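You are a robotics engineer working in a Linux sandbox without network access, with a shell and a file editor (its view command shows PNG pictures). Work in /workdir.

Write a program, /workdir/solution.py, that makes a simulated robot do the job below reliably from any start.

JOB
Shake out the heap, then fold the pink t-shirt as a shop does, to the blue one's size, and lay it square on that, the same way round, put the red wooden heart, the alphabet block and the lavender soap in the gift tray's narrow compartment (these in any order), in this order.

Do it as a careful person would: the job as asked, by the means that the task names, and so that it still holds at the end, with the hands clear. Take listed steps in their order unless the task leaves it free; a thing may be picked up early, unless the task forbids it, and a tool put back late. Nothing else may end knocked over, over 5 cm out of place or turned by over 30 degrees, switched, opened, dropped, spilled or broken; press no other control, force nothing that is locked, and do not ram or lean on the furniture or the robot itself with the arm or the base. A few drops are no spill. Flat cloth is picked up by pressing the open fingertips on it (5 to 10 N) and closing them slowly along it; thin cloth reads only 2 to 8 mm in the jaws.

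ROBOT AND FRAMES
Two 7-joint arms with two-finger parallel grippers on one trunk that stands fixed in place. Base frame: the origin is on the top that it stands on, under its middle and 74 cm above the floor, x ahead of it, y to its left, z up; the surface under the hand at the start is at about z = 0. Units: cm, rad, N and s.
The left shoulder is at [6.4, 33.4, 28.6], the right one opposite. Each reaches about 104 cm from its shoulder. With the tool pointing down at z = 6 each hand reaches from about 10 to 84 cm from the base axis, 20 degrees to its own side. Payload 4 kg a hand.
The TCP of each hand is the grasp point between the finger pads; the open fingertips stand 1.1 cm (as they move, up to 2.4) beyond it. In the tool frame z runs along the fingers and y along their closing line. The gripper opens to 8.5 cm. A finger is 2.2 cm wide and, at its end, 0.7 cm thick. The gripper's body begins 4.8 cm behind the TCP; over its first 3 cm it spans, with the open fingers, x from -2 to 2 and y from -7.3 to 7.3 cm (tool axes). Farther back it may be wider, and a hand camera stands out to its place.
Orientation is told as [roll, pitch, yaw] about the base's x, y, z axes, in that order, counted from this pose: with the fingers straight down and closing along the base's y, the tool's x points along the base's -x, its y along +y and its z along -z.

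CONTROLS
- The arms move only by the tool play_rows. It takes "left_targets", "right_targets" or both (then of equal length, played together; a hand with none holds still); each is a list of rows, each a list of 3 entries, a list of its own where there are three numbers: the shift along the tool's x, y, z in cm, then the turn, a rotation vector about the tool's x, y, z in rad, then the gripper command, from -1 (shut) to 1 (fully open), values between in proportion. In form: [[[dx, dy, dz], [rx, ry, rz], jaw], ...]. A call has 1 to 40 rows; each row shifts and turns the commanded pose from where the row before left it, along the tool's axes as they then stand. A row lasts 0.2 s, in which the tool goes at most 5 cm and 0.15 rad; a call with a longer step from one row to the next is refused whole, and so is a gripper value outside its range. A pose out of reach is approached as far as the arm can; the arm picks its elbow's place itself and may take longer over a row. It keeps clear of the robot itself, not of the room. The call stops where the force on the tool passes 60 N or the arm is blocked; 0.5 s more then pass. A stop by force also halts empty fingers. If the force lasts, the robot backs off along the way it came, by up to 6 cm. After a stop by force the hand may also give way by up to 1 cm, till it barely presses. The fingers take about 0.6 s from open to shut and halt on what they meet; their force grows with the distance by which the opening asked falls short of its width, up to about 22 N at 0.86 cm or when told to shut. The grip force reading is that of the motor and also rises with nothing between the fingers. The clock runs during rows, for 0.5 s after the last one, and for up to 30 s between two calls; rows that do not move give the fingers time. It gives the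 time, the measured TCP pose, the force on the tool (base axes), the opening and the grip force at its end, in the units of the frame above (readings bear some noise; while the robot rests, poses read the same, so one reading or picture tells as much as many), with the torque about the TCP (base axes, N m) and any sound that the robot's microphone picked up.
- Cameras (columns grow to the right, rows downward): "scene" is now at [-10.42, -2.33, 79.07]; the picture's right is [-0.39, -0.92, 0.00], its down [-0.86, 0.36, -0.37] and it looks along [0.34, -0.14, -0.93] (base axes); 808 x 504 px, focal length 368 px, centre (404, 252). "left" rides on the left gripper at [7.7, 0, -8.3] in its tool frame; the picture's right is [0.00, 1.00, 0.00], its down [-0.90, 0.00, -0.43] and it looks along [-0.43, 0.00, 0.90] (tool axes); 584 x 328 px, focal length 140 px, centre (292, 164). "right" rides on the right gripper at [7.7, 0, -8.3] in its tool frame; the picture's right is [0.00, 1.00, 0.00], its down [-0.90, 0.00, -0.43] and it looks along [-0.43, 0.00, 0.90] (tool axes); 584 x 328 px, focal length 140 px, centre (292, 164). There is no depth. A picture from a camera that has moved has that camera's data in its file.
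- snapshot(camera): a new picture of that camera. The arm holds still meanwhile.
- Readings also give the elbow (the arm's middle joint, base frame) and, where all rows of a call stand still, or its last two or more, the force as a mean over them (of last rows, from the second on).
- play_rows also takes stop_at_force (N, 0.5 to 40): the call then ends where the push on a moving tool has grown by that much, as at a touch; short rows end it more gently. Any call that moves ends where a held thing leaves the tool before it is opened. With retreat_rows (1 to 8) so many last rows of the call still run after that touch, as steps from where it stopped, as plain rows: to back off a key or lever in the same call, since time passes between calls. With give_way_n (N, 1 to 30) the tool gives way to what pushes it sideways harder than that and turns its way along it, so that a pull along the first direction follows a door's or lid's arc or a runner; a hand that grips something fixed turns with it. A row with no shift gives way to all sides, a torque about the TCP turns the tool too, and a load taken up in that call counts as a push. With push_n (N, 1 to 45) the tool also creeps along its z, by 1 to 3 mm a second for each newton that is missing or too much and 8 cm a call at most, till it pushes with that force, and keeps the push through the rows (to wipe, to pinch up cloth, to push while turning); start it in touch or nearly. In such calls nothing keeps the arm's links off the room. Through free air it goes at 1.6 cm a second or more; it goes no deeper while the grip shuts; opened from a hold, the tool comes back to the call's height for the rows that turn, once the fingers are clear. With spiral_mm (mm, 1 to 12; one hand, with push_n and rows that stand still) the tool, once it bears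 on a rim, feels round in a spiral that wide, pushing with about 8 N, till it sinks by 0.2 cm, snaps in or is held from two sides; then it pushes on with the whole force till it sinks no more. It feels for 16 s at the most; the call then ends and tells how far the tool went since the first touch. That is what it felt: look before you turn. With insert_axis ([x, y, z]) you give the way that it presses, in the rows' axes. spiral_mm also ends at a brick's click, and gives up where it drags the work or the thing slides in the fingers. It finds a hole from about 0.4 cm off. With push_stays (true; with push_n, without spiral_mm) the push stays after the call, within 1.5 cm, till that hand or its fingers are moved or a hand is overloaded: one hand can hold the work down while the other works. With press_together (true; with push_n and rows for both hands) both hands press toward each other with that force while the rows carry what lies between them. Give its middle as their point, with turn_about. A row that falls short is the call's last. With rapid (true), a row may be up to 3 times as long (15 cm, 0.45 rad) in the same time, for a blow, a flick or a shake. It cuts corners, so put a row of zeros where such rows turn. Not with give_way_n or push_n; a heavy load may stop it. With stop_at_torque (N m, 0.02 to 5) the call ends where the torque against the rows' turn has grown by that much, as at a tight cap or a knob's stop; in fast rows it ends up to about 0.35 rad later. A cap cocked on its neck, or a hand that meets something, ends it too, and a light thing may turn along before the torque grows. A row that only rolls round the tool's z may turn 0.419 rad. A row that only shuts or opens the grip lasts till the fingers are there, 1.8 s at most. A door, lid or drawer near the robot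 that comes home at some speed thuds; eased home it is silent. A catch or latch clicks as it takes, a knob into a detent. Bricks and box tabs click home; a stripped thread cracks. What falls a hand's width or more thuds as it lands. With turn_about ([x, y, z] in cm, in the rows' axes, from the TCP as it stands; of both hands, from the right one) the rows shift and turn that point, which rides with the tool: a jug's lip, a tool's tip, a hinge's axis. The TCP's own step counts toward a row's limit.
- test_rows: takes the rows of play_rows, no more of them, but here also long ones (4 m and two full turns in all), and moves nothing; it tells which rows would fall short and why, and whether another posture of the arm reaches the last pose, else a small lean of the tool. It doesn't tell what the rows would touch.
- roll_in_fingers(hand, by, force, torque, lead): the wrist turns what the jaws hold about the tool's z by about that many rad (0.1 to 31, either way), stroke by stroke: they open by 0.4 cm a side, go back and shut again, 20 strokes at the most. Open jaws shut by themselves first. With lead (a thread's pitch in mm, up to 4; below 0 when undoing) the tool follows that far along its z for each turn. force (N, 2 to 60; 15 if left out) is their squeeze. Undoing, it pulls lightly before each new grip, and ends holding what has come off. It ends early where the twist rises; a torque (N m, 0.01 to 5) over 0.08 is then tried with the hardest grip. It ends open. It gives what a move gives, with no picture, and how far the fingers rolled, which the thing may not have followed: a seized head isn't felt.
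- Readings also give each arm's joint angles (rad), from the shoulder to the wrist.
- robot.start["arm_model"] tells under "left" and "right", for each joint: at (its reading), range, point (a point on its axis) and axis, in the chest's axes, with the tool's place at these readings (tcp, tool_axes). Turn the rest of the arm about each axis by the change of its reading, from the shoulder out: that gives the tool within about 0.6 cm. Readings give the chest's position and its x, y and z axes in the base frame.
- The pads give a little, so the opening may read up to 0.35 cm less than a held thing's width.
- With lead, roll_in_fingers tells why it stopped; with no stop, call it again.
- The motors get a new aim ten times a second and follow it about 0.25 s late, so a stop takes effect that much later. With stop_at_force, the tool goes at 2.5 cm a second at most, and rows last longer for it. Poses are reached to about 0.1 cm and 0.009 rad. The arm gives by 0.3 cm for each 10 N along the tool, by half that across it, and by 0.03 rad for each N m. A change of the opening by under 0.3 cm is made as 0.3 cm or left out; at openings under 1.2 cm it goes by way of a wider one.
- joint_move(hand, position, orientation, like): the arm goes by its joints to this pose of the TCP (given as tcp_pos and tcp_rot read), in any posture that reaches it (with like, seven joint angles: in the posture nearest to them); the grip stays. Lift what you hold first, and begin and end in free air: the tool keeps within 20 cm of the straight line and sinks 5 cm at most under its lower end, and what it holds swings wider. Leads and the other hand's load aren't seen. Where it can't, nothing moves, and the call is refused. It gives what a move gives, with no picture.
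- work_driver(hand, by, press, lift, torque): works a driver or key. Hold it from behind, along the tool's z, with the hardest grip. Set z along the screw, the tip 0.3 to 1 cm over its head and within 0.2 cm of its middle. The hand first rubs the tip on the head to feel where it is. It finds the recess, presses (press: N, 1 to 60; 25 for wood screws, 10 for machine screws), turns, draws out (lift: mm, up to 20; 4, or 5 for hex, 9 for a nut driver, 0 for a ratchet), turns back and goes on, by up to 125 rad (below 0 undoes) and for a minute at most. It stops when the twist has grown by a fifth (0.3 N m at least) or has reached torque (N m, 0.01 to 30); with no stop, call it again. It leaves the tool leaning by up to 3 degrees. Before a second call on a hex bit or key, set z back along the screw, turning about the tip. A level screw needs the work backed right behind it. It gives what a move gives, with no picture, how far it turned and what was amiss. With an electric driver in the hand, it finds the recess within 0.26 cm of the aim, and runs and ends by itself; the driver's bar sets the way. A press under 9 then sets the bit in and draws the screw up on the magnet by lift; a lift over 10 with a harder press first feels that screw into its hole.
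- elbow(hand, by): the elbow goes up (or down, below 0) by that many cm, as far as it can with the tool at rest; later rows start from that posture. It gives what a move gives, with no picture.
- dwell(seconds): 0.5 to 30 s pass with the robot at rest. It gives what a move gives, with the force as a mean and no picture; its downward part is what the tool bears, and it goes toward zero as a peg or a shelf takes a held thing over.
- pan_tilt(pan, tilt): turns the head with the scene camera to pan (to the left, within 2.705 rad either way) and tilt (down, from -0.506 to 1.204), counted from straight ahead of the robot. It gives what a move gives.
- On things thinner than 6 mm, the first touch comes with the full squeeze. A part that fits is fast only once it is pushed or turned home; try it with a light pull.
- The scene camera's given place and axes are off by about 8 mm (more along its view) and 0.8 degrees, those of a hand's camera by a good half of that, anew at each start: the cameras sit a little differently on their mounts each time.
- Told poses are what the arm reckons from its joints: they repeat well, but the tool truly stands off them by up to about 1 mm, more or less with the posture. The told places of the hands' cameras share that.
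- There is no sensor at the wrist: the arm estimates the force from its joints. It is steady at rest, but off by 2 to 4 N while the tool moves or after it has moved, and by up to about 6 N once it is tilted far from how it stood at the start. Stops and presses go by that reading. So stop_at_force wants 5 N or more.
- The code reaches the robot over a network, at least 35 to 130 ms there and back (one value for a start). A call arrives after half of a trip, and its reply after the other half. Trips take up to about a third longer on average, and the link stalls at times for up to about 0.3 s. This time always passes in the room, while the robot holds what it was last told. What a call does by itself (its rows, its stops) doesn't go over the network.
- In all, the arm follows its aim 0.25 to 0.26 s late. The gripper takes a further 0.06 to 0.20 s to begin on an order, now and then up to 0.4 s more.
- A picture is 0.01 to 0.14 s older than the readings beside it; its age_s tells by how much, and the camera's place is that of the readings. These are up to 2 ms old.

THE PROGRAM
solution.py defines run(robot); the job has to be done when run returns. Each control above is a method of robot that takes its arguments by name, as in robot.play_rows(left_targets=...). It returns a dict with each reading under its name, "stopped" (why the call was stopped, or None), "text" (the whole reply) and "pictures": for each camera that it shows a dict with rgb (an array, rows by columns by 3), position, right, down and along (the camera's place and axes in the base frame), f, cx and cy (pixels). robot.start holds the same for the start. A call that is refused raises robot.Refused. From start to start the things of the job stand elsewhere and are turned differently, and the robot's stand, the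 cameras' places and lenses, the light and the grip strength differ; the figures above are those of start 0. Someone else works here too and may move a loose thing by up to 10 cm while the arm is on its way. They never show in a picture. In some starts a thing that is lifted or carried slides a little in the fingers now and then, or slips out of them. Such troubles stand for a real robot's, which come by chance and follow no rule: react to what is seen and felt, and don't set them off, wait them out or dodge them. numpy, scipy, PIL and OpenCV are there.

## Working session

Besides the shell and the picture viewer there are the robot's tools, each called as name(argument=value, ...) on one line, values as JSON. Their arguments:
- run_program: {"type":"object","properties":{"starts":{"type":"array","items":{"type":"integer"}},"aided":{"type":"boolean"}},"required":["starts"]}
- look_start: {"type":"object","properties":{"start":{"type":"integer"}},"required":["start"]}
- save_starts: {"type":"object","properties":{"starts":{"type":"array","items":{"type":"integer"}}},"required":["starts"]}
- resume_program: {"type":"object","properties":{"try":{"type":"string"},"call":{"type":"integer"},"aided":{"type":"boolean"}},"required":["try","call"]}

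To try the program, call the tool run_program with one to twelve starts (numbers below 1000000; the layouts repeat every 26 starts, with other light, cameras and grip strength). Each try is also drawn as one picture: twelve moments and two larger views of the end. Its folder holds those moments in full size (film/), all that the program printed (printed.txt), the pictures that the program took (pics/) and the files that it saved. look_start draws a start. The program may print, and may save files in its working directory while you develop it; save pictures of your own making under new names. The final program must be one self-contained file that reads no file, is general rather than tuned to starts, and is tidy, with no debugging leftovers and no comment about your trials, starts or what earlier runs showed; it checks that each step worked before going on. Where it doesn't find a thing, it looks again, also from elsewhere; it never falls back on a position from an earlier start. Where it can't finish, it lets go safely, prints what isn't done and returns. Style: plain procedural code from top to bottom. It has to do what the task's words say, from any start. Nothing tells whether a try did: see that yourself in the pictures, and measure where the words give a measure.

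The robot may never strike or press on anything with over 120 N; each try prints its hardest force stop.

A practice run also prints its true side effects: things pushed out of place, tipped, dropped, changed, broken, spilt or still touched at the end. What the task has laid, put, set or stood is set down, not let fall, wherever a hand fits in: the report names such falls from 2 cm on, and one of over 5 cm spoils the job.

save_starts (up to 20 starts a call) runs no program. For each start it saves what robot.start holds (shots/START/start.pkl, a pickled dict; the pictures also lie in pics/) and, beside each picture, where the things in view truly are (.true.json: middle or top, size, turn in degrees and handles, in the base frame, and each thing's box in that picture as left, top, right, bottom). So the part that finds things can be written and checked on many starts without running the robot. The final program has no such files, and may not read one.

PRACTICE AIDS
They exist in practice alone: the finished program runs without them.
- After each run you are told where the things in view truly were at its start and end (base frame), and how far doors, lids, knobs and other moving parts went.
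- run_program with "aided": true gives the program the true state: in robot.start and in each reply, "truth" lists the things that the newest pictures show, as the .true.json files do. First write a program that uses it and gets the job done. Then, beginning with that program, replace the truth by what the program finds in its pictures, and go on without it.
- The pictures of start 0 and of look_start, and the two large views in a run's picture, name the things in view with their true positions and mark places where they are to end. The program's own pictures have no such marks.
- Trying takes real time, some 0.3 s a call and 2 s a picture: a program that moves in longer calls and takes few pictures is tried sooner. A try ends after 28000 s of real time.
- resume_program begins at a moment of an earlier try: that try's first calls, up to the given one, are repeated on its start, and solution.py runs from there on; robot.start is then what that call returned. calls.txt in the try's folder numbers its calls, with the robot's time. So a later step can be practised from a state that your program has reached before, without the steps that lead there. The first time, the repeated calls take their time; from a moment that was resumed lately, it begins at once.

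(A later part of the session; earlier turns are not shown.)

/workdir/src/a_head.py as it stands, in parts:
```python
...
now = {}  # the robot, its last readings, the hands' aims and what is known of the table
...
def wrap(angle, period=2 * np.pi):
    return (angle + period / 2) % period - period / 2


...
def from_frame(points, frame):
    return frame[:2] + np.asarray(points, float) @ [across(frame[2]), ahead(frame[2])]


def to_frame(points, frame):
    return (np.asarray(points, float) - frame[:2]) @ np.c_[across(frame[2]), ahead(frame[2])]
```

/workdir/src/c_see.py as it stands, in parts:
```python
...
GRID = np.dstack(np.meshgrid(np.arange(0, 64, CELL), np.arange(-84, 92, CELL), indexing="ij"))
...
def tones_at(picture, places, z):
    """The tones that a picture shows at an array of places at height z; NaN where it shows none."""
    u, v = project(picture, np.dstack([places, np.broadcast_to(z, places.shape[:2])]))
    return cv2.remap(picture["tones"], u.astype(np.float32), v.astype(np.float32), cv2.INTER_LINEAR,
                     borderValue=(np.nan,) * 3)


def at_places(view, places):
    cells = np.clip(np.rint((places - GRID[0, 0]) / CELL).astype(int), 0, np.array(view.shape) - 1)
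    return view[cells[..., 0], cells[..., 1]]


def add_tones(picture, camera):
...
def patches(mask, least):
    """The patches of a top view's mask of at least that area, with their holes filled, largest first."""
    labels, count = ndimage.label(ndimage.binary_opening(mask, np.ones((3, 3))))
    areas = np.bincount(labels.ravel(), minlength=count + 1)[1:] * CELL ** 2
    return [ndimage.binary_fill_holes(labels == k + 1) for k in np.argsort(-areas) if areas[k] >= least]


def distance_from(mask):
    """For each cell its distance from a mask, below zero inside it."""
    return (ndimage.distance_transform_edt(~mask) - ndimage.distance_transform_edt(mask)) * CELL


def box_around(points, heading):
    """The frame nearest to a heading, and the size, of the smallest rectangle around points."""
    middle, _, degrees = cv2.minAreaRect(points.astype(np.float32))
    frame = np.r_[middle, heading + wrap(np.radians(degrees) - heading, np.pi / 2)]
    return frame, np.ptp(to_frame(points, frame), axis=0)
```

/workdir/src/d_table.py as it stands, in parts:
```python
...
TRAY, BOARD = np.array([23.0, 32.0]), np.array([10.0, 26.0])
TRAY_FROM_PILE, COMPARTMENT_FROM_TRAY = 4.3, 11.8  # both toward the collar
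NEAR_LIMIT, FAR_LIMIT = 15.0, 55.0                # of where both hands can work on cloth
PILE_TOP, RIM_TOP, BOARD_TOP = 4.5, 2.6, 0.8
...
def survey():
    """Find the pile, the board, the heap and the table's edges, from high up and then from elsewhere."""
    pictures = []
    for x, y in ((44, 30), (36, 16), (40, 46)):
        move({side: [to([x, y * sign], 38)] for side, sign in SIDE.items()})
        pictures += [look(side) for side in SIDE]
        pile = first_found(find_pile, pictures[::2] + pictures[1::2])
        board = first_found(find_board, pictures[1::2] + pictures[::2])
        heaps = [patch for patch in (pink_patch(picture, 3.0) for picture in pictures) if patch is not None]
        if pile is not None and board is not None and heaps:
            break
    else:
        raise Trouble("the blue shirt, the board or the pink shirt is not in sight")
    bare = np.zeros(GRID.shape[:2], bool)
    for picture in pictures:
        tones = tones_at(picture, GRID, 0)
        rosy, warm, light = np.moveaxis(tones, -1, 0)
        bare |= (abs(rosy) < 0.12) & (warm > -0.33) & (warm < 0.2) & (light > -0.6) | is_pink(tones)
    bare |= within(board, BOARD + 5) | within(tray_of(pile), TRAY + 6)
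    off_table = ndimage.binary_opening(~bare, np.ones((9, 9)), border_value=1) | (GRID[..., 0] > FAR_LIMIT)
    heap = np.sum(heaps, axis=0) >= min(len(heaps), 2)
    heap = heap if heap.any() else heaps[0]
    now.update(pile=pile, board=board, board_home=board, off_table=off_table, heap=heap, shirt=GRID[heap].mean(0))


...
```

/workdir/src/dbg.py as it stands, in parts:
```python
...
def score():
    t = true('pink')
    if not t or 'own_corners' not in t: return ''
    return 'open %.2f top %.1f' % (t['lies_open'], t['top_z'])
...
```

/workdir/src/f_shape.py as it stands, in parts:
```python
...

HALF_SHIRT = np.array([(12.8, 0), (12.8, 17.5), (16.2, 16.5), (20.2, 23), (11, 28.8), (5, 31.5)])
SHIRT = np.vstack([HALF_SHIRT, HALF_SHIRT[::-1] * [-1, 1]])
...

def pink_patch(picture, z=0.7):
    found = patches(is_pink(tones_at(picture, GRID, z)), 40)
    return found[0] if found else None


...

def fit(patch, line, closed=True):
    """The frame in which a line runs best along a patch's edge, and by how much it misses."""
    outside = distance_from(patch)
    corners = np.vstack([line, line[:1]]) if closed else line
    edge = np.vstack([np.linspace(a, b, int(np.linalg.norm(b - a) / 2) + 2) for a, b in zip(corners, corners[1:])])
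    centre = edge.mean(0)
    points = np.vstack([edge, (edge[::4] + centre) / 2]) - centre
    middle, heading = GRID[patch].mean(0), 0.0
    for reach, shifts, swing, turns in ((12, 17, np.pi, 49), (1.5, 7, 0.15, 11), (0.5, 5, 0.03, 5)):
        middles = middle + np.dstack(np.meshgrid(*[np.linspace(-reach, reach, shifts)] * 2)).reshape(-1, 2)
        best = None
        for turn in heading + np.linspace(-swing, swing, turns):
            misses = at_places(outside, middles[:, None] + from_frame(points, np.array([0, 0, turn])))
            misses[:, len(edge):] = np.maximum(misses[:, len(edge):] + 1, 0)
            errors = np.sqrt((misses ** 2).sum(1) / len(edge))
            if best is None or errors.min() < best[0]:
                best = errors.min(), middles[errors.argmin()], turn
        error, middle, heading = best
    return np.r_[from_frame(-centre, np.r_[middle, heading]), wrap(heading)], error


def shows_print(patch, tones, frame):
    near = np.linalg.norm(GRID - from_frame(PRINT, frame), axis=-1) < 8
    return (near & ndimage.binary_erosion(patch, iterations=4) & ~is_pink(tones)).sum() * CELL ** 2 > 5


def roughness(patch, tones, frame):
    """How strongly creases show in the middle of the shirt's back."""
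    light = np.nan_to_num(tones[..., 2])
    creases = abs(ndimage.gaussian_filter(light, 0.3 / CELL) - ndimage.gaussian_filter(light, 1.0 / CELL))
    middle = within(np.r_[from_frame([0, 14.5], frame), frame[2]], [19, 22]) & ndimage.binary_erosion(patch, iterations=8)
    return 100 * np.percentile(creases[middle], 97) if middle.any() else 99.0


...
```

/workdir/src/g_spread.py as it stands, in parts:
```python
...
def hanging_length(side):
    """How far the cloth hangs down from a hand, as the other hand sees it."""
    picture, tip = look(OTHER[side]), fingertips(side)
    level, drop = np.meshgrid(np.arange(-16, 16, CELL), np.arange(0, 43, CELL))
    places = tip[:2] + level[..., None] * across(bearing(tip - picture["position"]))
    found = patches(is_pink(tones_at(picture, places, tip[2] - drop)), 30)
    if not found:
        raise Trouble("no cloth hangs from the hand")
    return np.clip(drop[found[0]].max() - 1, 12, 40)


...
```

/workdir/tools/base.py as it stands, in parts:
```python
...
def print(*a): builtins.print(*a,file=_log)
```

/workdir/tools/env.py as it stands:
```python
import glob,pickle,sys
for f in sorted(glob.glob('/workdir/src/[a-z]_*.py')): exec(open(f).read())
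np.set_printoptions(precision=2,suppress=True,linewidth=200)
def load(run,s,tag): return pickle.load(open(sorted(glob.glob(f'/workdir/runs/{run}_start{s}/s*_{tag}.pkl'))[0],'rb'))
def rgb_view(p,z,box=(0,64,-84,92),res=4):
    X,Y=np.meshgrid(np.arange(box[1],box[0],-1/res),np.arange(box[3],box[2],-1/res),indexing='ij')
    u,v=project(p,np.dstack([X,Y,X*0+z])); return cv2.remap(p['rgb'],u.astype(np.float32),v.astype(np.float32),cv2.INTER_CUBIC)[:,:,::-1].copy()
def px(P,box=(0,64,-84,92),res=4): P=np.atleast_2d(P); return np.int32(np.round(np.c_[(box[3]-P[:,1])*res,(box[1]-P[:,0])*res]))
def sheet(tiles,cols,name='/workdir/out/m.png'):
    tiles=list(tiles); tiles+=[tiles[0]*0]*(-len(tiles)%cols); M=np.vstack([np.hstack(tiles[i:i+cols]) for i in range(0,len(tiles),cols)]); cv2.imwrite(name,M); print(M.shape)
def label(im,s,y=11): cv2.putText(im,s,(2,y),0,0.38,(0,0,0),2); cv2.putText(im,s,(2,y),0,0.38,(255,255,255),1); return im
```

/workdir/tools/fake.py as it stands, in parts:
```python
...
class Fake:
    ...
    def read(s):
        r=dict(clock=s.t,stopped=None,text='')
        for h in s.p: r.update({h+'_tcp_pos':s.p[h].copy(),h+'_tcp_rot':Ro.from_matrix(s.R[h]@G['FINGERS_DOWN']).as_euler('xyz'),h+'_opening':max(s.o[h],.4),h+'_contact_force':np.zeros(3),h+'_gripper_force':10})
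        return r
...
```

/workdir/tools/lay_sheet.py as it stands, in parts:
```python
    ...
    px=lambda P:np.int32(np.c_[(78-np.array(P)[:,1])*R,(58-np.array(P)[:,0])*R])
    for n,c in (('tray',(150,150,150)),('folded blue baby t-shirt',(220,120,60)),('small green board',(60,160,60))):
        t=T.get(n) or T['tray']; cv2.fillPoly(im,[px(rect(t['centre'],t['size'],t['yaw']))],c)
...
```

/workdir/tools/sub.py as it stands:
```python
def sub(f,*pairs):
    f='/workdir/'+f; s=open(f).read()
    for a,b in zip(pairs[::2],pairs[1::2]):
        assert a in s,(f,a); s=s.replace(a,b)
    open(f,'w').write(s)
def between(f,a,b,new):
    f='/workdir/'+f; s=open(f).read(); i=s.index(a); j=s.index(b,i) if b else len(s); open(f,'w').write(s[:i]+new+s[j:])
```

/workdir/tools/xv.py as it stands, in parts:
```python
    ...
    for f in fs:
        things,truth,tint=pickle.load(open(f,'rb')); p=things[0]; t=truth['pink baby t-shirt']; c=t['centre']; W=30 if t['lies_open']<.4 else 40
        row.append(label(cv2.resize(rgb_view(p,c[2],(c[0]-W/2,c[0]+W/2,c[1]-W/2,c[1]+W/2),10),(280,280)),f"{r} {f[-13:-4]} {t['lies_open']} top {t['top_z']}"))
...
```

View /workdir/out/m.png

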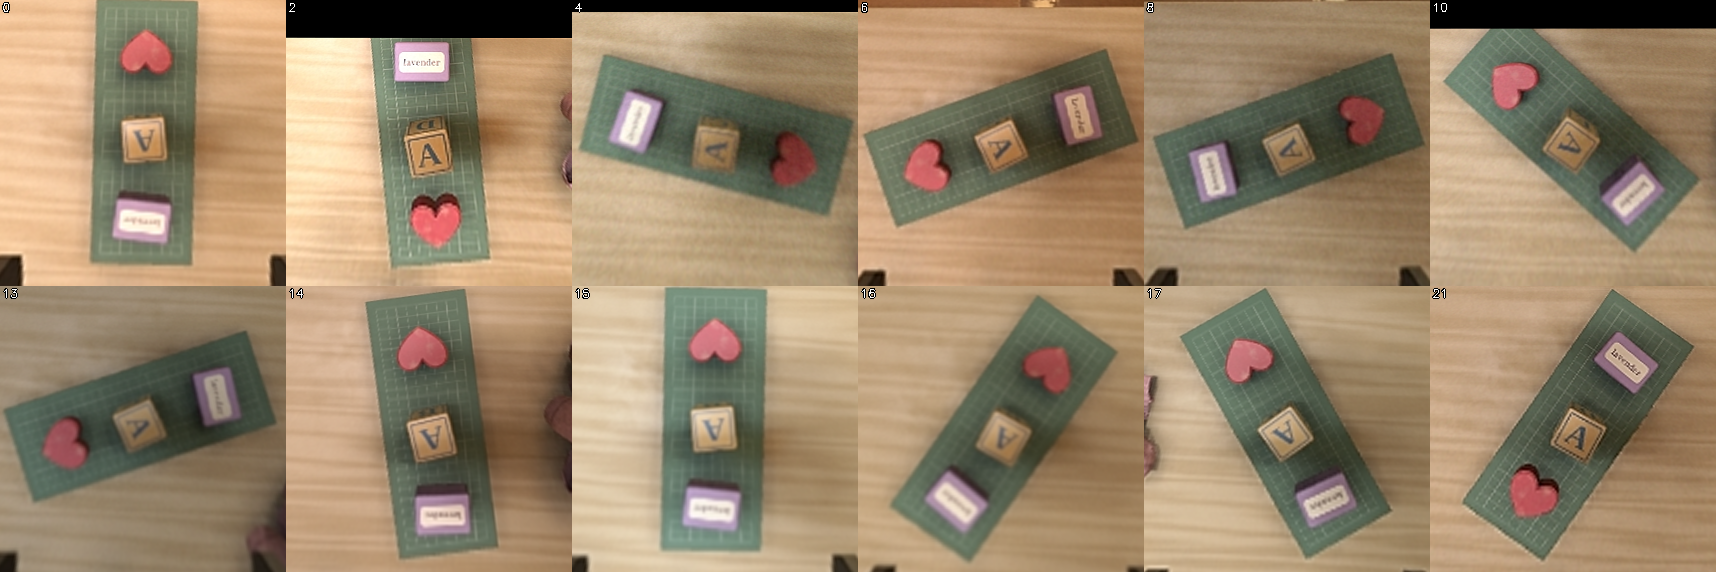

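```bash
cd /workdir; cat >> tools/env.py <<'E'
def tint15(st):
    now['tint']={}; ps=load('015',st,'survey')[0]; add_tones(ps[0],'left'); add_tones(ps[1],'right')
E
python3 - <<'E' && echo ok
exec(open('/workdir/tools/env.py').read())
tiles=[]
for st in (0,2,4,6,8,10,13,14,15,16,17,21):
    things,truth,tint=load('015',st,'board'); p=things[0]; tint15(st); add_tones(p,'right')
    out=[]
    for name,z,rr in (('red wooden heart',2.6,(0,1.0)),('lavender soap',3,(1.3,1.7)),('alphabet block',4.4,(0,1.4))):
        c=np.array(truth[name]['centre'][:2]); g=np.dstack(np.meshgrid(*[np.arange(-3,3,.1)]*2)); T=tones_at(p,g+c,z); r=np.linalg.norm(g,axis=-1); t=T[(r>=rr[0])&(r<rr[1])]
        if 'heart' in name: out+=['H',np.median(t,0)]
        if 'soap' in name: out+=['S',np.median(t[t[:,0]>np.percentile(t[:,0],75)],0)]
        if 'block' in name: out+=['A',np.median(t[t[:,1]<np.percentile(t[:,1],12)],0),'W',np.median(t[t[:,1]>np.percentile(t[:,1],60)],0)]
    print(st,*out)
    b=truth['alphabet block']['centre']; g=np.dstack(np.meshgrid(np.arange(4,-4,-.05)+b[0],np.arange(4,-4,-.05)+b[1],indexing='ij')); T=tones_at(p,g,4.4)
    tiles.append(np.vstack([np.clip(T[...,1]*200+170,0,255),np.clip(T[...,2]*200+170,0,255)]).astype(np.uint8))
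sheet(tiles,12)
E
```

```text
0 H [ 0.74  0.33 -0.41] S [ 0.3  -0.29 -0.08] A [ 0.04 -0.09 -0.48] W [-0.09  0.32 -0.36]
2 H [ 0.91  0.46 -0.36] S [ 0.46 -0.2  -0.09] A [ 0.03  0.05 -0.83] W [-0.08  0.49 -0.46]
4 H [ 0.88  0.55 -0.81] S [ 0.41 -0.36  0.05] A [ 0.05 -0.07 -0.6 ] W [-0.08  0.25 -0.42]
6 H [ 0.74  0.23 -0.22] S [ 0.42 -0.13 -0.44] A [ 0.02 -0.01 -0.61] W [-0.06  0.3  -0.38]
8 H [ 0.88  0.45 -0.45] S [ 0.38 -0.35  0.08] A [ 0.07 -0.15 -0.35] W [-0.04  0.18 -0.19]
10 H [ 0.72  0.2  -0.33] S [ 0.32 -0.26 -0.32] A [ 0.04 -0.03 -0.83] W [-0.1   0.34 -0.58]
13 H [ 0.8   0.28 -0.3 ] S [ 0.4  -0.22 -0.35] A [ 0.04 -0.09 -0.65] W [-0.06  0.28 -0.39]
14 H [ 0.68  0.15 -0.05] S [ 0.44 -0.34 -0.06] A [ 0.07 -0.24 -0.26] W [-0.03  0.11 -0.03]
15 H [ 0.68  0.18 -0.2 ] S [ 0.33 -0.32 -0.05] A [ 0.07 -0.22 -0.23] W [-0.05  0.19 -0.22]
16 H [ 0.8   0.36 -0.51] S [ 0.41 -0.32 -0.11] A [ 0.07 -0.13 -0.38] W [-0.03  0.13 -0.24]
17 H [ 0.64  0.13 -0.1 ] S [ 0.4  -0.28 -0.24] A [ 0.05 -0.25 -0.33] W [-0.05  0.13 -0.17]
21 H [ 0.82  0.32 -0.18] S [ 0.46 -0.26 -0.16] A [ 0.02 -0.15 -0.6 ] W [-0.06  0.2  -0.27]
(320, 1920)
ok
```

View /workdir/out/m.png

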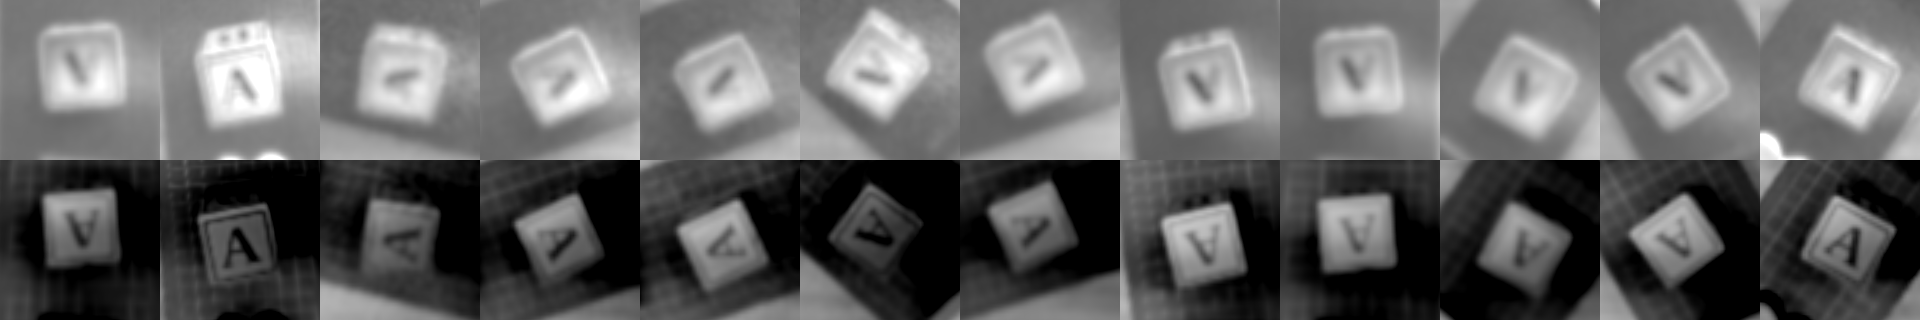

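```bash
cd /workdir; cat > src/j_find.py <<'E'
# ---------------------------------------------------------------- finding the small things and the tray

ITEMS = {"heart": 1.8, "soap": 2.2, "block": 3.6}  # their heights


def open_to_search(picture, places):
    """Which places a picture shows steeply enough, the pile and what lies beyond the tray left out."""
    local = to_frame(places, now["pile"])
    return ((np.linalg.norm(places - picture["position"][:2], axis=-1) < picture["position"][2] - 3)
            & (abs(local).max(axis=-1) > 12) & (local[..., 0] > -14) & ~at_places(now["off_table"], places))


def find_block(picture):
    """A square of wood with an edge on every side and a dark letter in its middle."""
    local = np.dstack(np.meshgrid(*[np.arange(-22, 22, 0.125)] * 2, indexing="ij"))
    best = 0.012, None
    for heading in np.arange(0, np.pi / 2, 0.1):
        places = from_frame(local, np.r_[picture["position"][:2], heading])
        rosy, warm, light = np.moveaxis(np.nan_to_num(tones_at(picture, places, 4.1), nan=-1), -1, 0)
        wood = ((abs(rosy) < 0.2) & (warm > -0.03)).astype(np.float32)
        ring_wood, ring_light = ((cv2.blur(tone, (23, 23)) * 23 ** 2 - cv2.blur(tone, (15, 15)) * 15 ** 2) / 304
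                                 for tone in (wood, light))
        letter = ring_light - cv2.erode(cv2.blur(light, (3, 3)), np.ones((9, 9)))
        sides = []
        for axis, size in enumerate(((21, 3), (3, 21))):
            edge = cv2.blur(abs(np.gradient(light, axis=axis)) + abs(np.gradient(warm, axis=axis)), size)
            sides += [np.roll(edge, shift, axis) for shift in (-14, 14)]
        scores = np.prod(sides, axis=0) ** 0.25 * (ring_wood > 0.8) * (letter > 0.08) * open_to_search(picture, places)
        if scores.max() > best[0]:
            best = scores.max(), np.r_[places.reshape(-1, 2)[scores.argmax()], heading]
    now['bs'] = best[0]  #dbg
    return best[1]


def find_item(name, picture):
    """The frame of the heart, the soap or the block, heading across its narrow way; None if not seen."""
    if name == "block":
        return find_block(picture)
    rosy, warm, _ = np.moveaxis(tones_at(picture, GRID, 0.5 + 0.7 * ITEMS[name]), -1, 0)
    mask = (rosy > 0.45) & (warm > 0)
    if name == "soap":
        purple = (rosy > 0.17) & (warm < -0.1) & ~ndimage.binary_dilation(mask & (warm > 0.08), iterations=6)
        mask = ndimage.binary_closing(purple, np.ones((9, 9)))
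    for patch in patches(mask & open_to_search(picture, GRID), 7):
        frame, size = box_around(GRID[patch], 0.0)
        if size.max() < 7:
            return np.r_[GRID[patch].mean(0), frame[2] + np.pi / 2 * (size[0] < size[1])]
    return None


def find_tray(picture, guess):
    """The frame, near a guess, in which the tray's white rim stands out most from the table around it."""
    inner, outer = (np.vstack([np.linspace(a, b, 14) for a, b in zip(corners, np.roll(corners, 1, axis=0))])
                    for corners in (CORNERS * (TRAY / 2 - 0.25), CORNERS * (TRAY / 2 + 0.45)))
    for reach, swing in ((5, 0.12), (0.5, 0.02)):
        frames = guess + np.array(list(itertools.product(*[np.linspace(-reach, reach, 21)] * 2,
                                                         np.linspace(-swing, swing, 9))))
        rim, table = (tones_at(picture, np.array([from_frame(line, frame) for frame in frames]), RIM_TOP)
                      for line in (inner, outer))
        scores = np.nan_to_num(np.clip((rim - table) @ [0, -1, 1], -0.3, 0.3)).mean(axis=1)
        guess = frames[scores.argmax()]
    now['ts'] = scores.max()  #dbg
    return guess if scores.max() > 0.06 else None
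E
python3 - <<'E'
exec(open('/workdir/tools/sub.py').read())
sub('src/d_table.py','TRAY_FROM_PILE, COMP','CORNERS = np.array([(-1, -1), (1, -1), (1, 1), (-1, 1)])\nTRAY_FROM_PILE, COMP')
exec(open('/workdir/tools/env.py').read())
import time
for st in (0,2,4,6,8,10,13,14,15,16,17,21):
    things,truth,tint=load('015',st,'board'); p=things[0]; tint15(st); add_tones(p,'right')
    b=truth['folded blue baby t-shirt']; now['pile']=np.r_[b['centre'][:2],wrap(np.radians(b['yaw']-90))]; now['off_table']=GRID[...,0]>55
    out=[]; t0=time.process_time()
    for k,name in (('heart','red wooden heart'),('soap','lavender soap'),('block','alphabet block')):
        f=find_item(k,p); t=truth[name]
        out+=[k[0],None if f is None else np.round(np.r_[f[:2]-t['centre'][:2],np.degrees(wrap(f[2]-np.radians(t['yaw']+90),np.pi/2 if k=='block' else np.pi))],1)]
    out+=[round(now['bs'],3),round(time.process_time()-t0,1)]
    things,truth,tint=load('015',st,'tray'); p=things[0]; add_tones(p,'left'); t=truth['white gift tray']; tr=np.r_[t['centre'][:2],wrap(np.radians(t['yaw']-90))]
    f=find_tray(p,tr+[2,-2,.04]); out+=['tray',np.round((f-tr)*[1,1,57],1),round(now['ts'],2),[find_item(k,p) for k in ITEMS]]
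    print(st,*out)
print(p['position'],tr)
E
```

```text
0 h [ 0.5 -0.1  2. ] s [ 0.2 -0.1  1.3] b [ 0.6 -0.1  1.7] 0.162 0.4 tray [ 0.4 -0.4  0. ] 0.28 [None, None, array([21.46,  6.11,  1.3 ])]
2 h [-0.2  0.1 -6. ] s [-0.3  0.  -1. ] b [-0.3  0.1 -0.5] 0.151 0.4 tray [-0.9  0.4 -0.6] 0.19 [None, None, array([23.5 ,  2.81,  1.3 ])]
4 h [-0.1  0.1 15. ] s [-0.1  0.   1.6] b [-0.   0.  -0.8] 0.135 0.4 tray [ 1.9 -1.1  9.4] 0.15 [None, None, array([25.95, 52.27,  0.2 ])]
6 h [ -0.   -0.3 -19. ] s [ 1.1  0.6 87.3] b [ 0.1  0.  -2.1] 0.182 0.4 tray [ 0.3 -0.5  0. ] 0.29 [None, None, array([52.4 , 32.92,  1.  ])]
8 h [-0.5  0.2  1. ] s [-0.4 -0.3  0. ] b [-0.3 -0.1 -2.1] 0.171 0.4 tray [0.5 0.4 0. ] 0.29 [None, None, array([25.19, 36.42,  1.4 ])]
10 h [ 0.1  0.1 42. ] s [ 0.2  0.2 -1.4] b [0.5 0.3 3.3] 0.146 0.4 tray [-0.   0.2  0. ] 0.27 [None, None, array([51.62, 33.77,  0.4 ])]
13 h [  0.7  -0.  -18. ] s [ 0.5  0.3 -0.5] b [ 0.7  0.3 -1.1] 0.162 0.4 tray [-0.   0.6 -0.3] 0.23 [None, None, array([23.31,  1.92,  1.3 ])]
14 h [-0.6 -0.3 -8. ] s [-0.5 -0.3 -3. ] b [-0.3 -0.2 -2.5] 0.189 0.4 tray [-1.  -0.1 -0.3] 0.21 [None, None, array([21.76, 37.23,  1.3 ])]
15 h [0.1 0.1 1. ] s [ 0.1  0.3 -0.3] b [0.2 0.1 0.7] 0.164 0.4 tray [ 0.3 -0.1  0.3] 0.27 [None, None, array([23.41, 42.13,  1.4 ])]
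16 h [-0.8 -0.2 -1.9] s [-0.5 -0.2 -0.6] b [-13.9  10.4 -15.2] 0.164 0.4 tray [ 0.  -0.4 -0.6] 0.25 [None, None, array([53.91, 33.02,  0.9 ])]
17 h [ -0.4  -0.1 -30. ] s [-0.1  0.3  1.6] b [-0.   0.2 -1.6] 0.188 0.4 tray [-0.  -0.4 -0.3] 0.28 [None, array([31.3 , 12.2 ,  1.85]), array([54.18, 32.07,  1.  ])]
21 h [-0.2 -0.6 36. ] s [-0.1 -0.6  1.2] b [-0.  -0.2  3. ] 0.167 0.4 tray [-0.4 -0.9  0.6] 0.29 [None, None, array([53.49, -5.57,  1.  ])]
[43.73 19.71 33.92] [33.   20.   -0.09]
```

```bash
cd /workdir; python3 - <<'E'
exec(open('/workdir/tools/sub.py').read())
sub('src/j_find.py','''        ring_wood, ring_light = ((cv2.blur(tone, (23, 23)) * 23 ** 2 - cv2.blur(tone, (15, 15)) * 15 ** 2) / 304
                                 for tone in (wood, light))
''','''        ring_wood, ring_light, ring_square = (
            (cv2.blur(tone, (23, 23)) * 23 ** 2 - cv2.blur(tone, (17, 17)) * 17 ** 2) / (23 ** 2 - 17 ** 2)
            for tone in (wood, light, light ** 2))
''','''        scores = np.prod(sides, axis=0) ** 0.25 * (ring_wood > 0.8) * (letter > 0.08) * open_to_search(picture, places)
''','''        lettered = (ring_wood > 0.9) & (letter > 0.08) & (ring_square - ring_light ** 2 < (0.6 * letter) ** 2)
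        scores = lettered * open_to_search(picture, places) * 4 / sum(1 / (side + 1e-4) for side in sides)
''','(rosy > 0.17) & (warm < -0.1)','(rosy > 0.17) & (warm < -0.03)','@ [0, -1, 1], -0.3, 0.3)','@ [0, -1, 0.3], -0.2, 0.2)')
exec(open('/workdir/tools/env.py').read())
import time
tiles=[]
for st in (0,2,4,6,8,10,13,14,15,16,17,21):
    things,truth,tint=load('015',st,'board'); p=things[0]; tint15(st); add_tones(p,'right')
    b=truth['folded blue baby t-shirt']; now['pile']=np.r_[b['centre'][:2],wrap(np.radians(b['yaw']-90))]; now['off_table']=GRID[...,0]>53
    out=[]; t0=time.process_time()
    for k,name in (('soap','lavender soap'),('block','alphabet block')):
        f=find_item(k,p); t=truth[name]
        out+=[k[0],None if f is None else np.round(np.r_[f[:2]-t['centre'][:2],np.degrees(wrap(f[2]-np.radians(t['yaw']+90),np.pi/2 if k=='block' else np.pi))],1)]
    out+=[round(now['bs'],3)]
    things,truth,tint=load('015',st,'tray'); p=things[0]; add_tones(p,'left'); t=truth['white gift tray']; tr=np.r_[t['centre'][:2],wrap(np.radians(t['yaw']-90))]
    f=find_tray(p,tr+[2,-2,.04]); out+=['tray',np.round((f-tr)*[1,1,57],1),round(now['ts'],2),find_block(p),round(now['bs'],3)]
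    print(st,*out)
    if st in (2,4,14,21):
        B=(tr[0]-22,tr[0]+22,tr[1]-22,tr[1]+22); im=cv2.resize(rgb_view(p,2.6,B,9),(396,396)); cv2.polylines(im,[px(from_frame(CORNERS*TRAY/2,f),B,9)],True,(0,255,0),1); tiles.append(im)
sheet(tiles,4)
E
```

```text
0 s [ 0.3 -0.1  1.3] b [ 0.6 -0.1  1.7] 0.159 tray [ 0.4 -0.4  0. ] 0.18 [21.7   6.05  1.3 ] 0.053
2 s [-0.3 -0.1 -1. ] b [-0.3  0.1 -0.5] 0.149 tray [-0.9  0.4 -0.3] 0.12 [48.52 32.77  0.8 ] 0.023
4 s [-0.1  0.   1.6] b [-0.   0.  -0.8] 0.133 tray [ 1.9 -1.   9.1] 0.1 [24.67 23.96  1.3 ] 0.054
6 s [0.1 0.1 0. ] b [ 0.1  0.  -2.1] 0.179 tray [ 0.3 -0.4  0. ] 0.19 [46.   48.17  1.  ] 0.022
8 s [-0.4 -0.3  0. ] b [-0.3 -0.1 -2.1] 0.17 tray [0.5 0.3 0. ] 0.19 [25.19 36.73  1.3 ] 0.089
10 s [ 0.2  0.2 -1.4] b [0.4 0.2 3.3] 0.143 tray [-0.1  0.2  0.3] 0.18 [45.34 39.27  0.8 ] 0.022
13 s [ 0.5  0.3 -0.5] b [ 0.7  0.3 -1.1] 0.161 tray [-0.   0.6 -0.3] 0.16 [45.97 31.88  0.8 ] 0.022
14 s [-0.5 -0.3 -3. ] b [-0.3 -0.2  3.2] 0.185 tray [1.8 1.  0. ] 0.14 [21.76 37.23  1.3 ] 0.06
15 s [ 0.1  0.2 -0.3] b [-12.9 -14.1   0.7] 0.039 tray [ 0.4 -0.1  0.3] 0.17 [23.44 72.95  0.2 ] 0.044
16 s [-0.5 -0.2 -0.6] b [-0.5 -0.2  2. ] 0.143 tray [ 0.  -0.4 -0.6] 0.17 [48.25 39.25  0.8 ] 0.02
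17 s [-0.1  0.3  1.6] b [-0.2  0.  -1.6] 0.156 tray [-0.  -0.5 -0.3] 0.19 [51.76 42.53  0.9 ] 0.019
21 s [-0.1 -0.6  1.2] b [-0.1 -0.4  3. ] 0.161 tray [-0.3 -0.9  0.6] 0.19 [24.3 32.6  0.5] 0.015
(396, 1584, 3)
```

View /workdir/out/m.png

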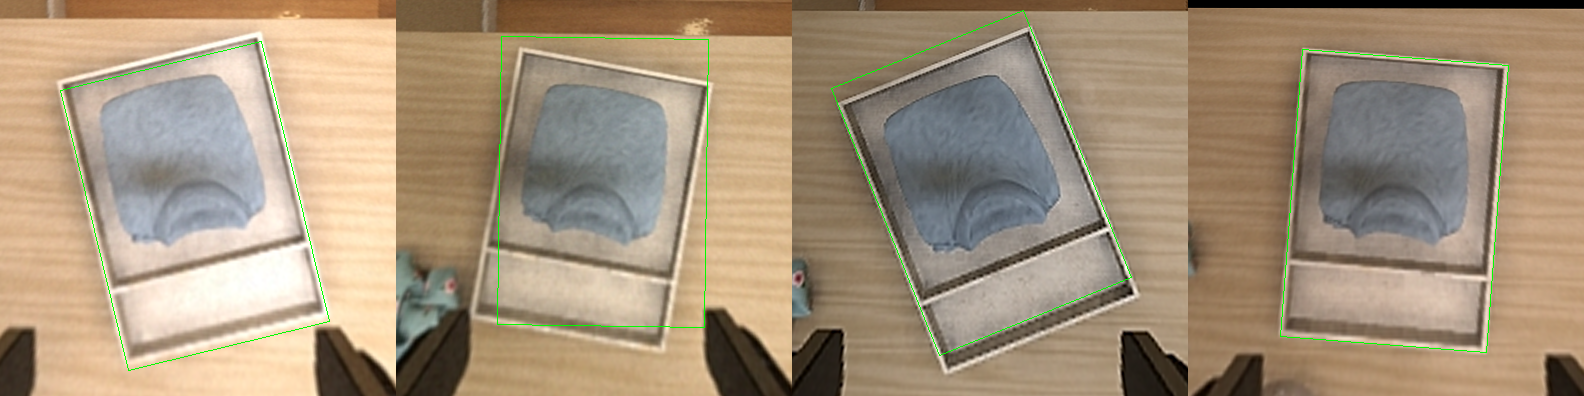

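```bash
cd /workdir; python3 - <<'E'
exec(open('/workdir/tools/sub.py').read())
between('src/j_find.py','def find_tray',None,'''def find_tray(picture, guess):
    """The frame, near a guess, in which the tray's rims run along bright lines; None if they don't."""
    x, y = TRAY / 2 - 0.25
    rims = np.vstack([np.linspace([-x, level], [x, level], 24) for level in (-y, DIVIDER, y)]
                     + [np.linspace([side, -y], [side, y], 30) for side in (-x, x)])
    light = np.nan_to_num(tones_at(picture, GRID, RIM_TOP)[..., 2])
    ridges = np.clip(light - ndimage.grey_opening(light, size=6), 0, 0.2)
    for reach, swing, blur in ((5, 0.12, 2.0), (0.6, 0.024, 0.7)):
        frames = guess + np.array(list(itertools.product(*[np.linspace(-reach, reach, 21)] * 2,
                                                         np.linspace(-swing, swing, 9))))
        scores = at_places(ndimage.gaussian_filter(ridges, blur),
                           np.array([from_frame(rims, frame) for frame in frames])).mean(axis=1)
        guess = frames[scores.argmax()]
    now['ts'] = scores.max()  #dbg
    return guess if scores.max() > 0.07 else None
''')
sub('src/d_table.py','NEAR_LIMIT, FAR','DIVIDER = -7.85\nNEAR_LIMIT, FAR')
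sub('src/j_find.py','for tone in (wood, light, light ** 2))','for tone in (wood, light + warm, (light + warm) ** 2))','cv2.erode(cv2.blur(light, (3, 3))','cv2.erode(cv2.blur(light + warm, (3, 3))','(letter > 0.08) & (ring_square - ring_light ** 2 < (0.6 * letter) ** 2)','(letter > 0.15) & (ring_square - ring_light ** 2 < (0.4 * letter) ** 2)')
exec(open('/workdir/tools/env.py').read())
import time
for st in (0,2,4,6,8,10,13,14,15,16,17,21):
    things,truth,tint=load('015',st,'board'); p=things[0]; tint15(st); add_tones(p,'right')
    b=truth['folded blue baby t-shirt']; now['pile']=np.r_[b['centre'][:2],wrap(np.radians(b['yaw']-90))]; now['off_table']=GRID[...,0]>53
    out=[]; t0=time.process_time()
    for k,name in (('block','alphabet block'),):
        f=find_item(k,p); t=truth[name]
        out+=[k[0],None if f is None else np.round(np.r_[f[:2]-t['centre'][:2],np.degrees(wrap(f[2]-np.radians(t['yaw']+90),np.pi/2 if k=='block' else np.pi))],1)]
    out+=[round(now['bs'],3)]
    now['off_table']|=np.linalg.norm(GRID-t['centre'][:2],axis=-1)<3; out+=['else',find_block(p),round(now['bs'],3)]
    things,truth,tint=load('015',st,'tray'); p=things[0]; add_tones(p,'left'); t=truth['white gift tray']; tr=np.r_[t['centre'][:2],wrap(np.radians(t['yaw']-90))]
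    f=find_tray(p,tr+[2,-2,.04]); out+=['tray',np.round((f-tr)*[1,1,57],1),round(now['ts'],2),find_block(p),round(now['bs'],3)]; find_tray(p,tr+[0,-30,0]); out+=[round(now['ts'],2)]
    print(st,*out)
E
```

```text
0 b [ 0.6 -0.1  1.7] 0.159 else None 0.012 tray [ 0.3 -0.5 -0.1] 0.13 [21.7   6.05  1.3 ] 0.053 0.02
2 b [-0.3  0.1 -0.5] 0.149 else None 0.012 tray [ 0.2  0.6 -0.8] 0.09 None 0.012 0.02
4 b [-0.   0.  -0.8] 0.133 else None 0.012 tray [ 0.2 -0.3 -0.5] 0.08 [31.71 51.9   0.6 ] 0.027 0.03
6 b [ 0.1  0.  -2.1] 0.179 else [ 51.3  -55.94   0.3 ] 0.015 tray [ 0.4 -0.4  0.2] 0.14 None 0.012 0.03
8 b [-0.3 -0.1 -2.1] 0.17 else None 0.012 tray [ 0.4  0.2 -0.1] 0.15 None 0.012 0.03
10 b [0.4 0.2 3.3] 0.143 else None 0.012 tray [-0.1  0.2  0.2] 0.14 None 0.012 0.02
13 b [ 0.7  0.3 -1.1] 0.161 else None 0.012 tray [ 0.1  0.5 -0.5] 0.11 None 0.012 0.02
14 b [-0.3 -0.2  3.2] 0.185 else None 0.012 tray [-0.1  0.2  0.6] 0.11 None 0.012 0.05
15 b [ -2.4 -20.4 -26.2] 0.016 else [ 34.55 -20.44   1.2 ] 0.016 tray [ 0.3 -0.2  0.6] 0.14 [23.81 72.21  0.4 ] 0.021 0.03
16 b [-0.5 -0.2  2. ] 0.143 else None 0.012 tray [ 0.2 -0.4 -0.5] 0.12 None 0.012 0.03
17 b [-0.2  0.  -1.6] 0.156 else None 0.012 tray [-0.2 -0.4 -0.1] 0.11 None 0.012 0.03
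21 b [-0.1 -0.4  3. ] 0.161 else None 0.012 tray [-0.2 -0.9  0.6] 0.14 None 0.012 0.03
```

```bash
cd /workdir; python3 - <<'E'
exec(open('/workdir/tools/env.py').read())
for st in (0,2,4,6,8,10,13,14,15,16,17,21):
    things,truth,tint=load('015',st,'board'); p=things[0]; tint15(st); add_tones(p,'right')
    b=truth['folded blue baby t-shirt']; now['pile']=np.r_[b['centre'][:2],wrap(np.radians(b['yaw']-90))]; now['off_table']=GRID[...,0]>53
    t=truth['alphabet block']; f=find_block(p)
    if np.linalg.norm(f[:2]-t['centre'][:2])>2: f=np.r_[np.array(t['centre'][:2])+[.2,.1],np.radians(t['yaw'])]; print('in search',open_to_search(p,f[None,:2]),p['position'],f)
    g=np.dstack(np.meshgrid(*[np.arange(-11,12)*.125]*2)); T=tones_at(p,from_frame(g,f),4.1); r=abs(g).max(-1); ring=T[r>1.05]; s=T[...,1]+T[...,2]
    print(st,'wood',((abs(ring[:,0])<.2)&(ring[:,1]>-.03)).mean().round(2),'minwarm',np.percentile(ring[:,1],5).round(2),'letter',(s[r>1.05].mean()-cv2.blur(s,(3,3))[r<.55].min()).round(2),'std',s[r>1.05].std().round(2))
E
```

```text
0 wood 0.91 minwarm -0.05 letter 0.62 std 0.06
2 wood 1.0 minwarm 0.28 letter 0.8 std 0.11
4 wood 1.0 minwarm 0.07 letter 0.56 std 0.06
6 wood 1.0 minwarm -0.01 letter 0.64 std 0.06
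8 wood 0.99 minwarm -0.01 letter 0.55 std 0.06
10 wood 1.0 minwarm 0.12 letter 0.66 std 0.07
13 wood 1.0 minwarm 0.02 letter 0.57 std 0.06
14 wood 0.98 minwarm -0.02 letter 0.68 std 0.07
in search [ True] [42.52  0.06 26.73] [37.1   0.1   1.66]
15 wood 0.81 minwarm -0.07 letter 0.55 std 0.06
16 wood 0.93 minwarm -0.03 letter 0.49 std 0.06
17 wood 0.93 minwarm -0.04 letter 0.61 std 0.12
21 wood 1.0 minwarm -0.0 letter 0.82 std 0.09
```

```bash
cd /workdir; cp -r src src_017; python3 - <<'E'
exec(open('/workdir/tools/sub.py').read())
sub('src/j_find.py','(warm > -0.03)).astype','(warm > -0.12)).astype','(letter > 0.15) & (ring_square - ring_light ** 2 < (0.4 * letter) ** 2)','(letter > 0.25) & (ring_square - ring_light ** 2 < (0.33 * letter) ** 2)','best = 0.012, None','best = 0.03, None','scores.max() > 0.07 else','scores.max() > 0.055 else')
between('src/f_shape.py','HALF_SHIRT =','def pink_patch','''HALF_SHIRT = np.array([(12.8, 0), (12.8, 18.3), (16.2, 17.5), (20.3, 24.2), (11, 29.8), (5, 32.7), (2.5, 32.1)])
SHIRT = np.vstack([HALF_SHIRT, HALF_SHIRT[::-1] * [-1, 1]])
PRINT = np.array([0, 20.5])
HEM, BODY = 8.5, 14.0  # how far up the sides a fit goes; the body's also takes in the neck


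''')
between('src/f_shape.py','def fit(','def shows_print','''def fit(patch, part):
    """The frame in which a part of the flat shirt's outline matches a patch best, and by how much it misses."""
    points = np.dstack(np.meshgrid(np.arange(-15.75, 16, 1.5), np.arange(-2, 36, 1.5))).reshape(-1, 2)
    wanted = np.array([-cv2.pointPolygonTest(SHIRT.astype(np.float32), tuple(point), True) for point in points])
    used = (abs(wanted) < 2.4) & ((points[:, 1] < part) | (abs(points[:, 0]) < 9) & (part == BODY))
    centre = points[used].mean(0)
    points, wanted, outside = points[used] - centre, wanted[used], np.clip(distance_from(patch), -3, 3)
    middle, heading = GRID[patch].mean(0), 0.0
    for reach, shifts, swing, turns in ((15, 21, np.pi, 49), (1.5, 7, 0.15, 11), (0.5, 5, 0.03, 5)):
        middles = middle + np.dstack(np.meshgrid(*[np.linspace(-reach, reach, shifts)] * 2)).reshape(-1, 2)
        best = None
        for turn in heading + np.linspace(-swing, swing, turns):
            misses = at_places(outside, middles[:, None] + from_frame(points, np.array([0, 0, turn]))) - wanted
            errors = np.sqrt((misses ** 2).mean(1))
            if best is None or errors.min() < best[0]:
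                best = errors.min(), middles[errors.argmin()], turn
        error, middle, heading = best
    return np.r_[from_frame(-centre, np.r_[middle, heading]), wrap(heading)], error


''')
exec(open('/workdir/tools/env.py').read())
rows=[]
for f in sorted(glob.glob('runs/01[67]_start*/s*_down.pkl')+glob.glob('runs/01[67]_start*/s*_rope.pkl')):
    things,truth,tint=pickle.load(open(f,'rb')); p=things[0]; t=truth.get('pink baby t-shirt')
    if not t or t['lies_open']<.44 : continue
    cam=things[1] if len(things)>1 else 'left'; now['tint']=tint; add_tones(p,cam); patch=pink_patch(p)
    if patch is None: continue
    T=tones_at(p,GRID,.7); cut=(ndimage.binary_dilation(patch,iterations=2)&np.isnan(T[...,0])).sum()>8
    h,he=fit(patch,HEM); b,be=fit(patch,BODY); C=np.array(t['own_corners'])[:2,:2]
    d=lambda fr: cdist(from_frame([(-12.2,.5),(12.2,.5)],fr),C).min(1).max()
    L=to_frame(GRID[patch],b)
    rows.append((he,d(h),be,d(b),t['lies_open'],roughness(patch,T,b),-L[:,0].min(),L[:,0].max(),f[5:-4].replace('start',''),cut))
print('hem'); print(' '.join('%.2f/%.0f'%(r[0],r[1]) for r in sorted(rows) if r[0]<1.0))
for r in sorted(rows,key=lambda r:r[2]):
    if r[2]<1.25: print('body %.2f d%.0f hem %.2f open %.2f rough %.1f sl %.0f %.0f %s %s'%(r[2],r[3],r[0],*r[4:9],'cut'*int(r[9])))
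E
```

```text
hem
0.19/1 0.20/1 0.21/1 0.21/1 0.22/1 0.22/1 0.22/1 0.22/1 0.22/1 0.22/1 0.23/1 0.23/1 0.24/0 0.25/1 0.25/1 0.26/1 0.27/2 0.28/1 0.28/1 0.30/1 0.30/1 0.31/2 0.31/2 0.34/1 0.34/1 0.34/2 0.37/1 0.39/2 0.40/1 0.40/2 0.42/1 0.47/4 0.49/1 0.50/2 0.50/4 0.51/1 0.51/3 0.52/2 0.53/2 0.53/1 0.54/2 0.54/11 0.59/18 0.60/1 0.65/19 0.66/19 0.66/19 0.66/19 0.67/19 0.70/7 0.71/14 0.73/34 0.74/11 0.77/33 0.80/13 0.84/14 0.88/14 0.89/16 0.92/15 0.93/2 0.93/21 0.94/16 0.95/14 0.95/36 0.95/15 0.99/15
body 0.28 d1 hem 0.22 open 0.96 rough 2.6 sl 21 20 017_17/s138_down 
body 0.35 d2 hem 0.31 open 0.90 rough 8.6 sl 18 19 017_13/s095_down 
body 0.38 d2 hem 0.40 open 0.91 rough 3.4 sl 20 19 017_5/s107_down 
body 0.41 d1 hem 0.19 open 0.90 rough 2.4 sl 16 17 017_0/s138_down cut
body 0.42 d1 hem 0.37 open 0.82 rough 10.9 sl 18 15 016_5/s140_down 
body 0.44 d1 hem 0.22 open 0.92 rough 2.4 sl 21 21 016_1/s082_down 
body 0.45 d1 hem 0.21 open 0.89 rough 2.2 sl 15 17 017_0/s103_down cut
body 0.45 d1 hem 0.40 open 0.87 rough 3.7 sl 16 15 017_17/s120_down 
body 0.49 d1 hem 0.27 open 0.93 rough 7.8 sl 20 17 016_5/s104_down 
body 0.55 d3 hem 0.51 open 0.87 rough 7.8 sl 16 17 017_5/s089_down 
body 0.57 d2 hem 0.34 open 0.84 rough 3.1 sl 17 16 017_16/s131_down 
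body 0.61 d1 hem 0.25 open 0.89 rough 7.9 sl 18 21 016_5/s122_down 
body 0.61 d1 hem 0.95 open 0.96 rough 4.5 sl 20 21 016_1/s065_down 
body 0.70 d2 hem 0.39 open 0.85 rough 4.6 sl 16 16 016_5/s086_down 
body 0.71 d1 hem 0.28 open 0.85 rough 8.8 sl 18 18 016_5/s158_down 
body 0.75 d1 hem 0.20 open 0.94 rough 2.1 sl 17 20 017_0/s120_down cut
body 0.87 d0 hem 0.22 open 0.89 rough 2.9 sl 20 20 017_4/s167_down 
body 0.88 d1 hem 0.23 open 0.93 rough 2.2 sl 16 20 017_0/s155_down cut
body 0.99 d33 hem 0.73 open 0.73 rough 6.0 sl 14 15 017_17/s148_down 
body 1.03 d1 hem 0.22 open 0.87 rough 3.1 sl 21 20 017_4/s146_down 
body 1.05 d1 hem 0.22 open 0.87 rough 3.0 sl 21 20 017_4/s150_down 
body 1.14 d33 hem 0.77 open 0.67 rough 7.3 sl 13 13 017_5/s117_down 
body 1.18 d5 hem 0.50 open 0.85 rough 11.2 sl 19 20 017_15/s099_rope 
body 1.22 d2 hem 0.30 open 0.89 rough 7.4 sl 19 13 017_13/s113_down cut
body 1.22 d2 hem 0.52 open 0.86 rough 5.5 sl 18 18 017_4/s128_down 
body 1.23 d22 hem 0.54 open 0.74 rough 8.0 sl 16 13 017_15/s152_down 
body 1.25 d1 hem 0.30 open 0.82 rough 4.5 sl 20 17 017_16/s155_down 
```

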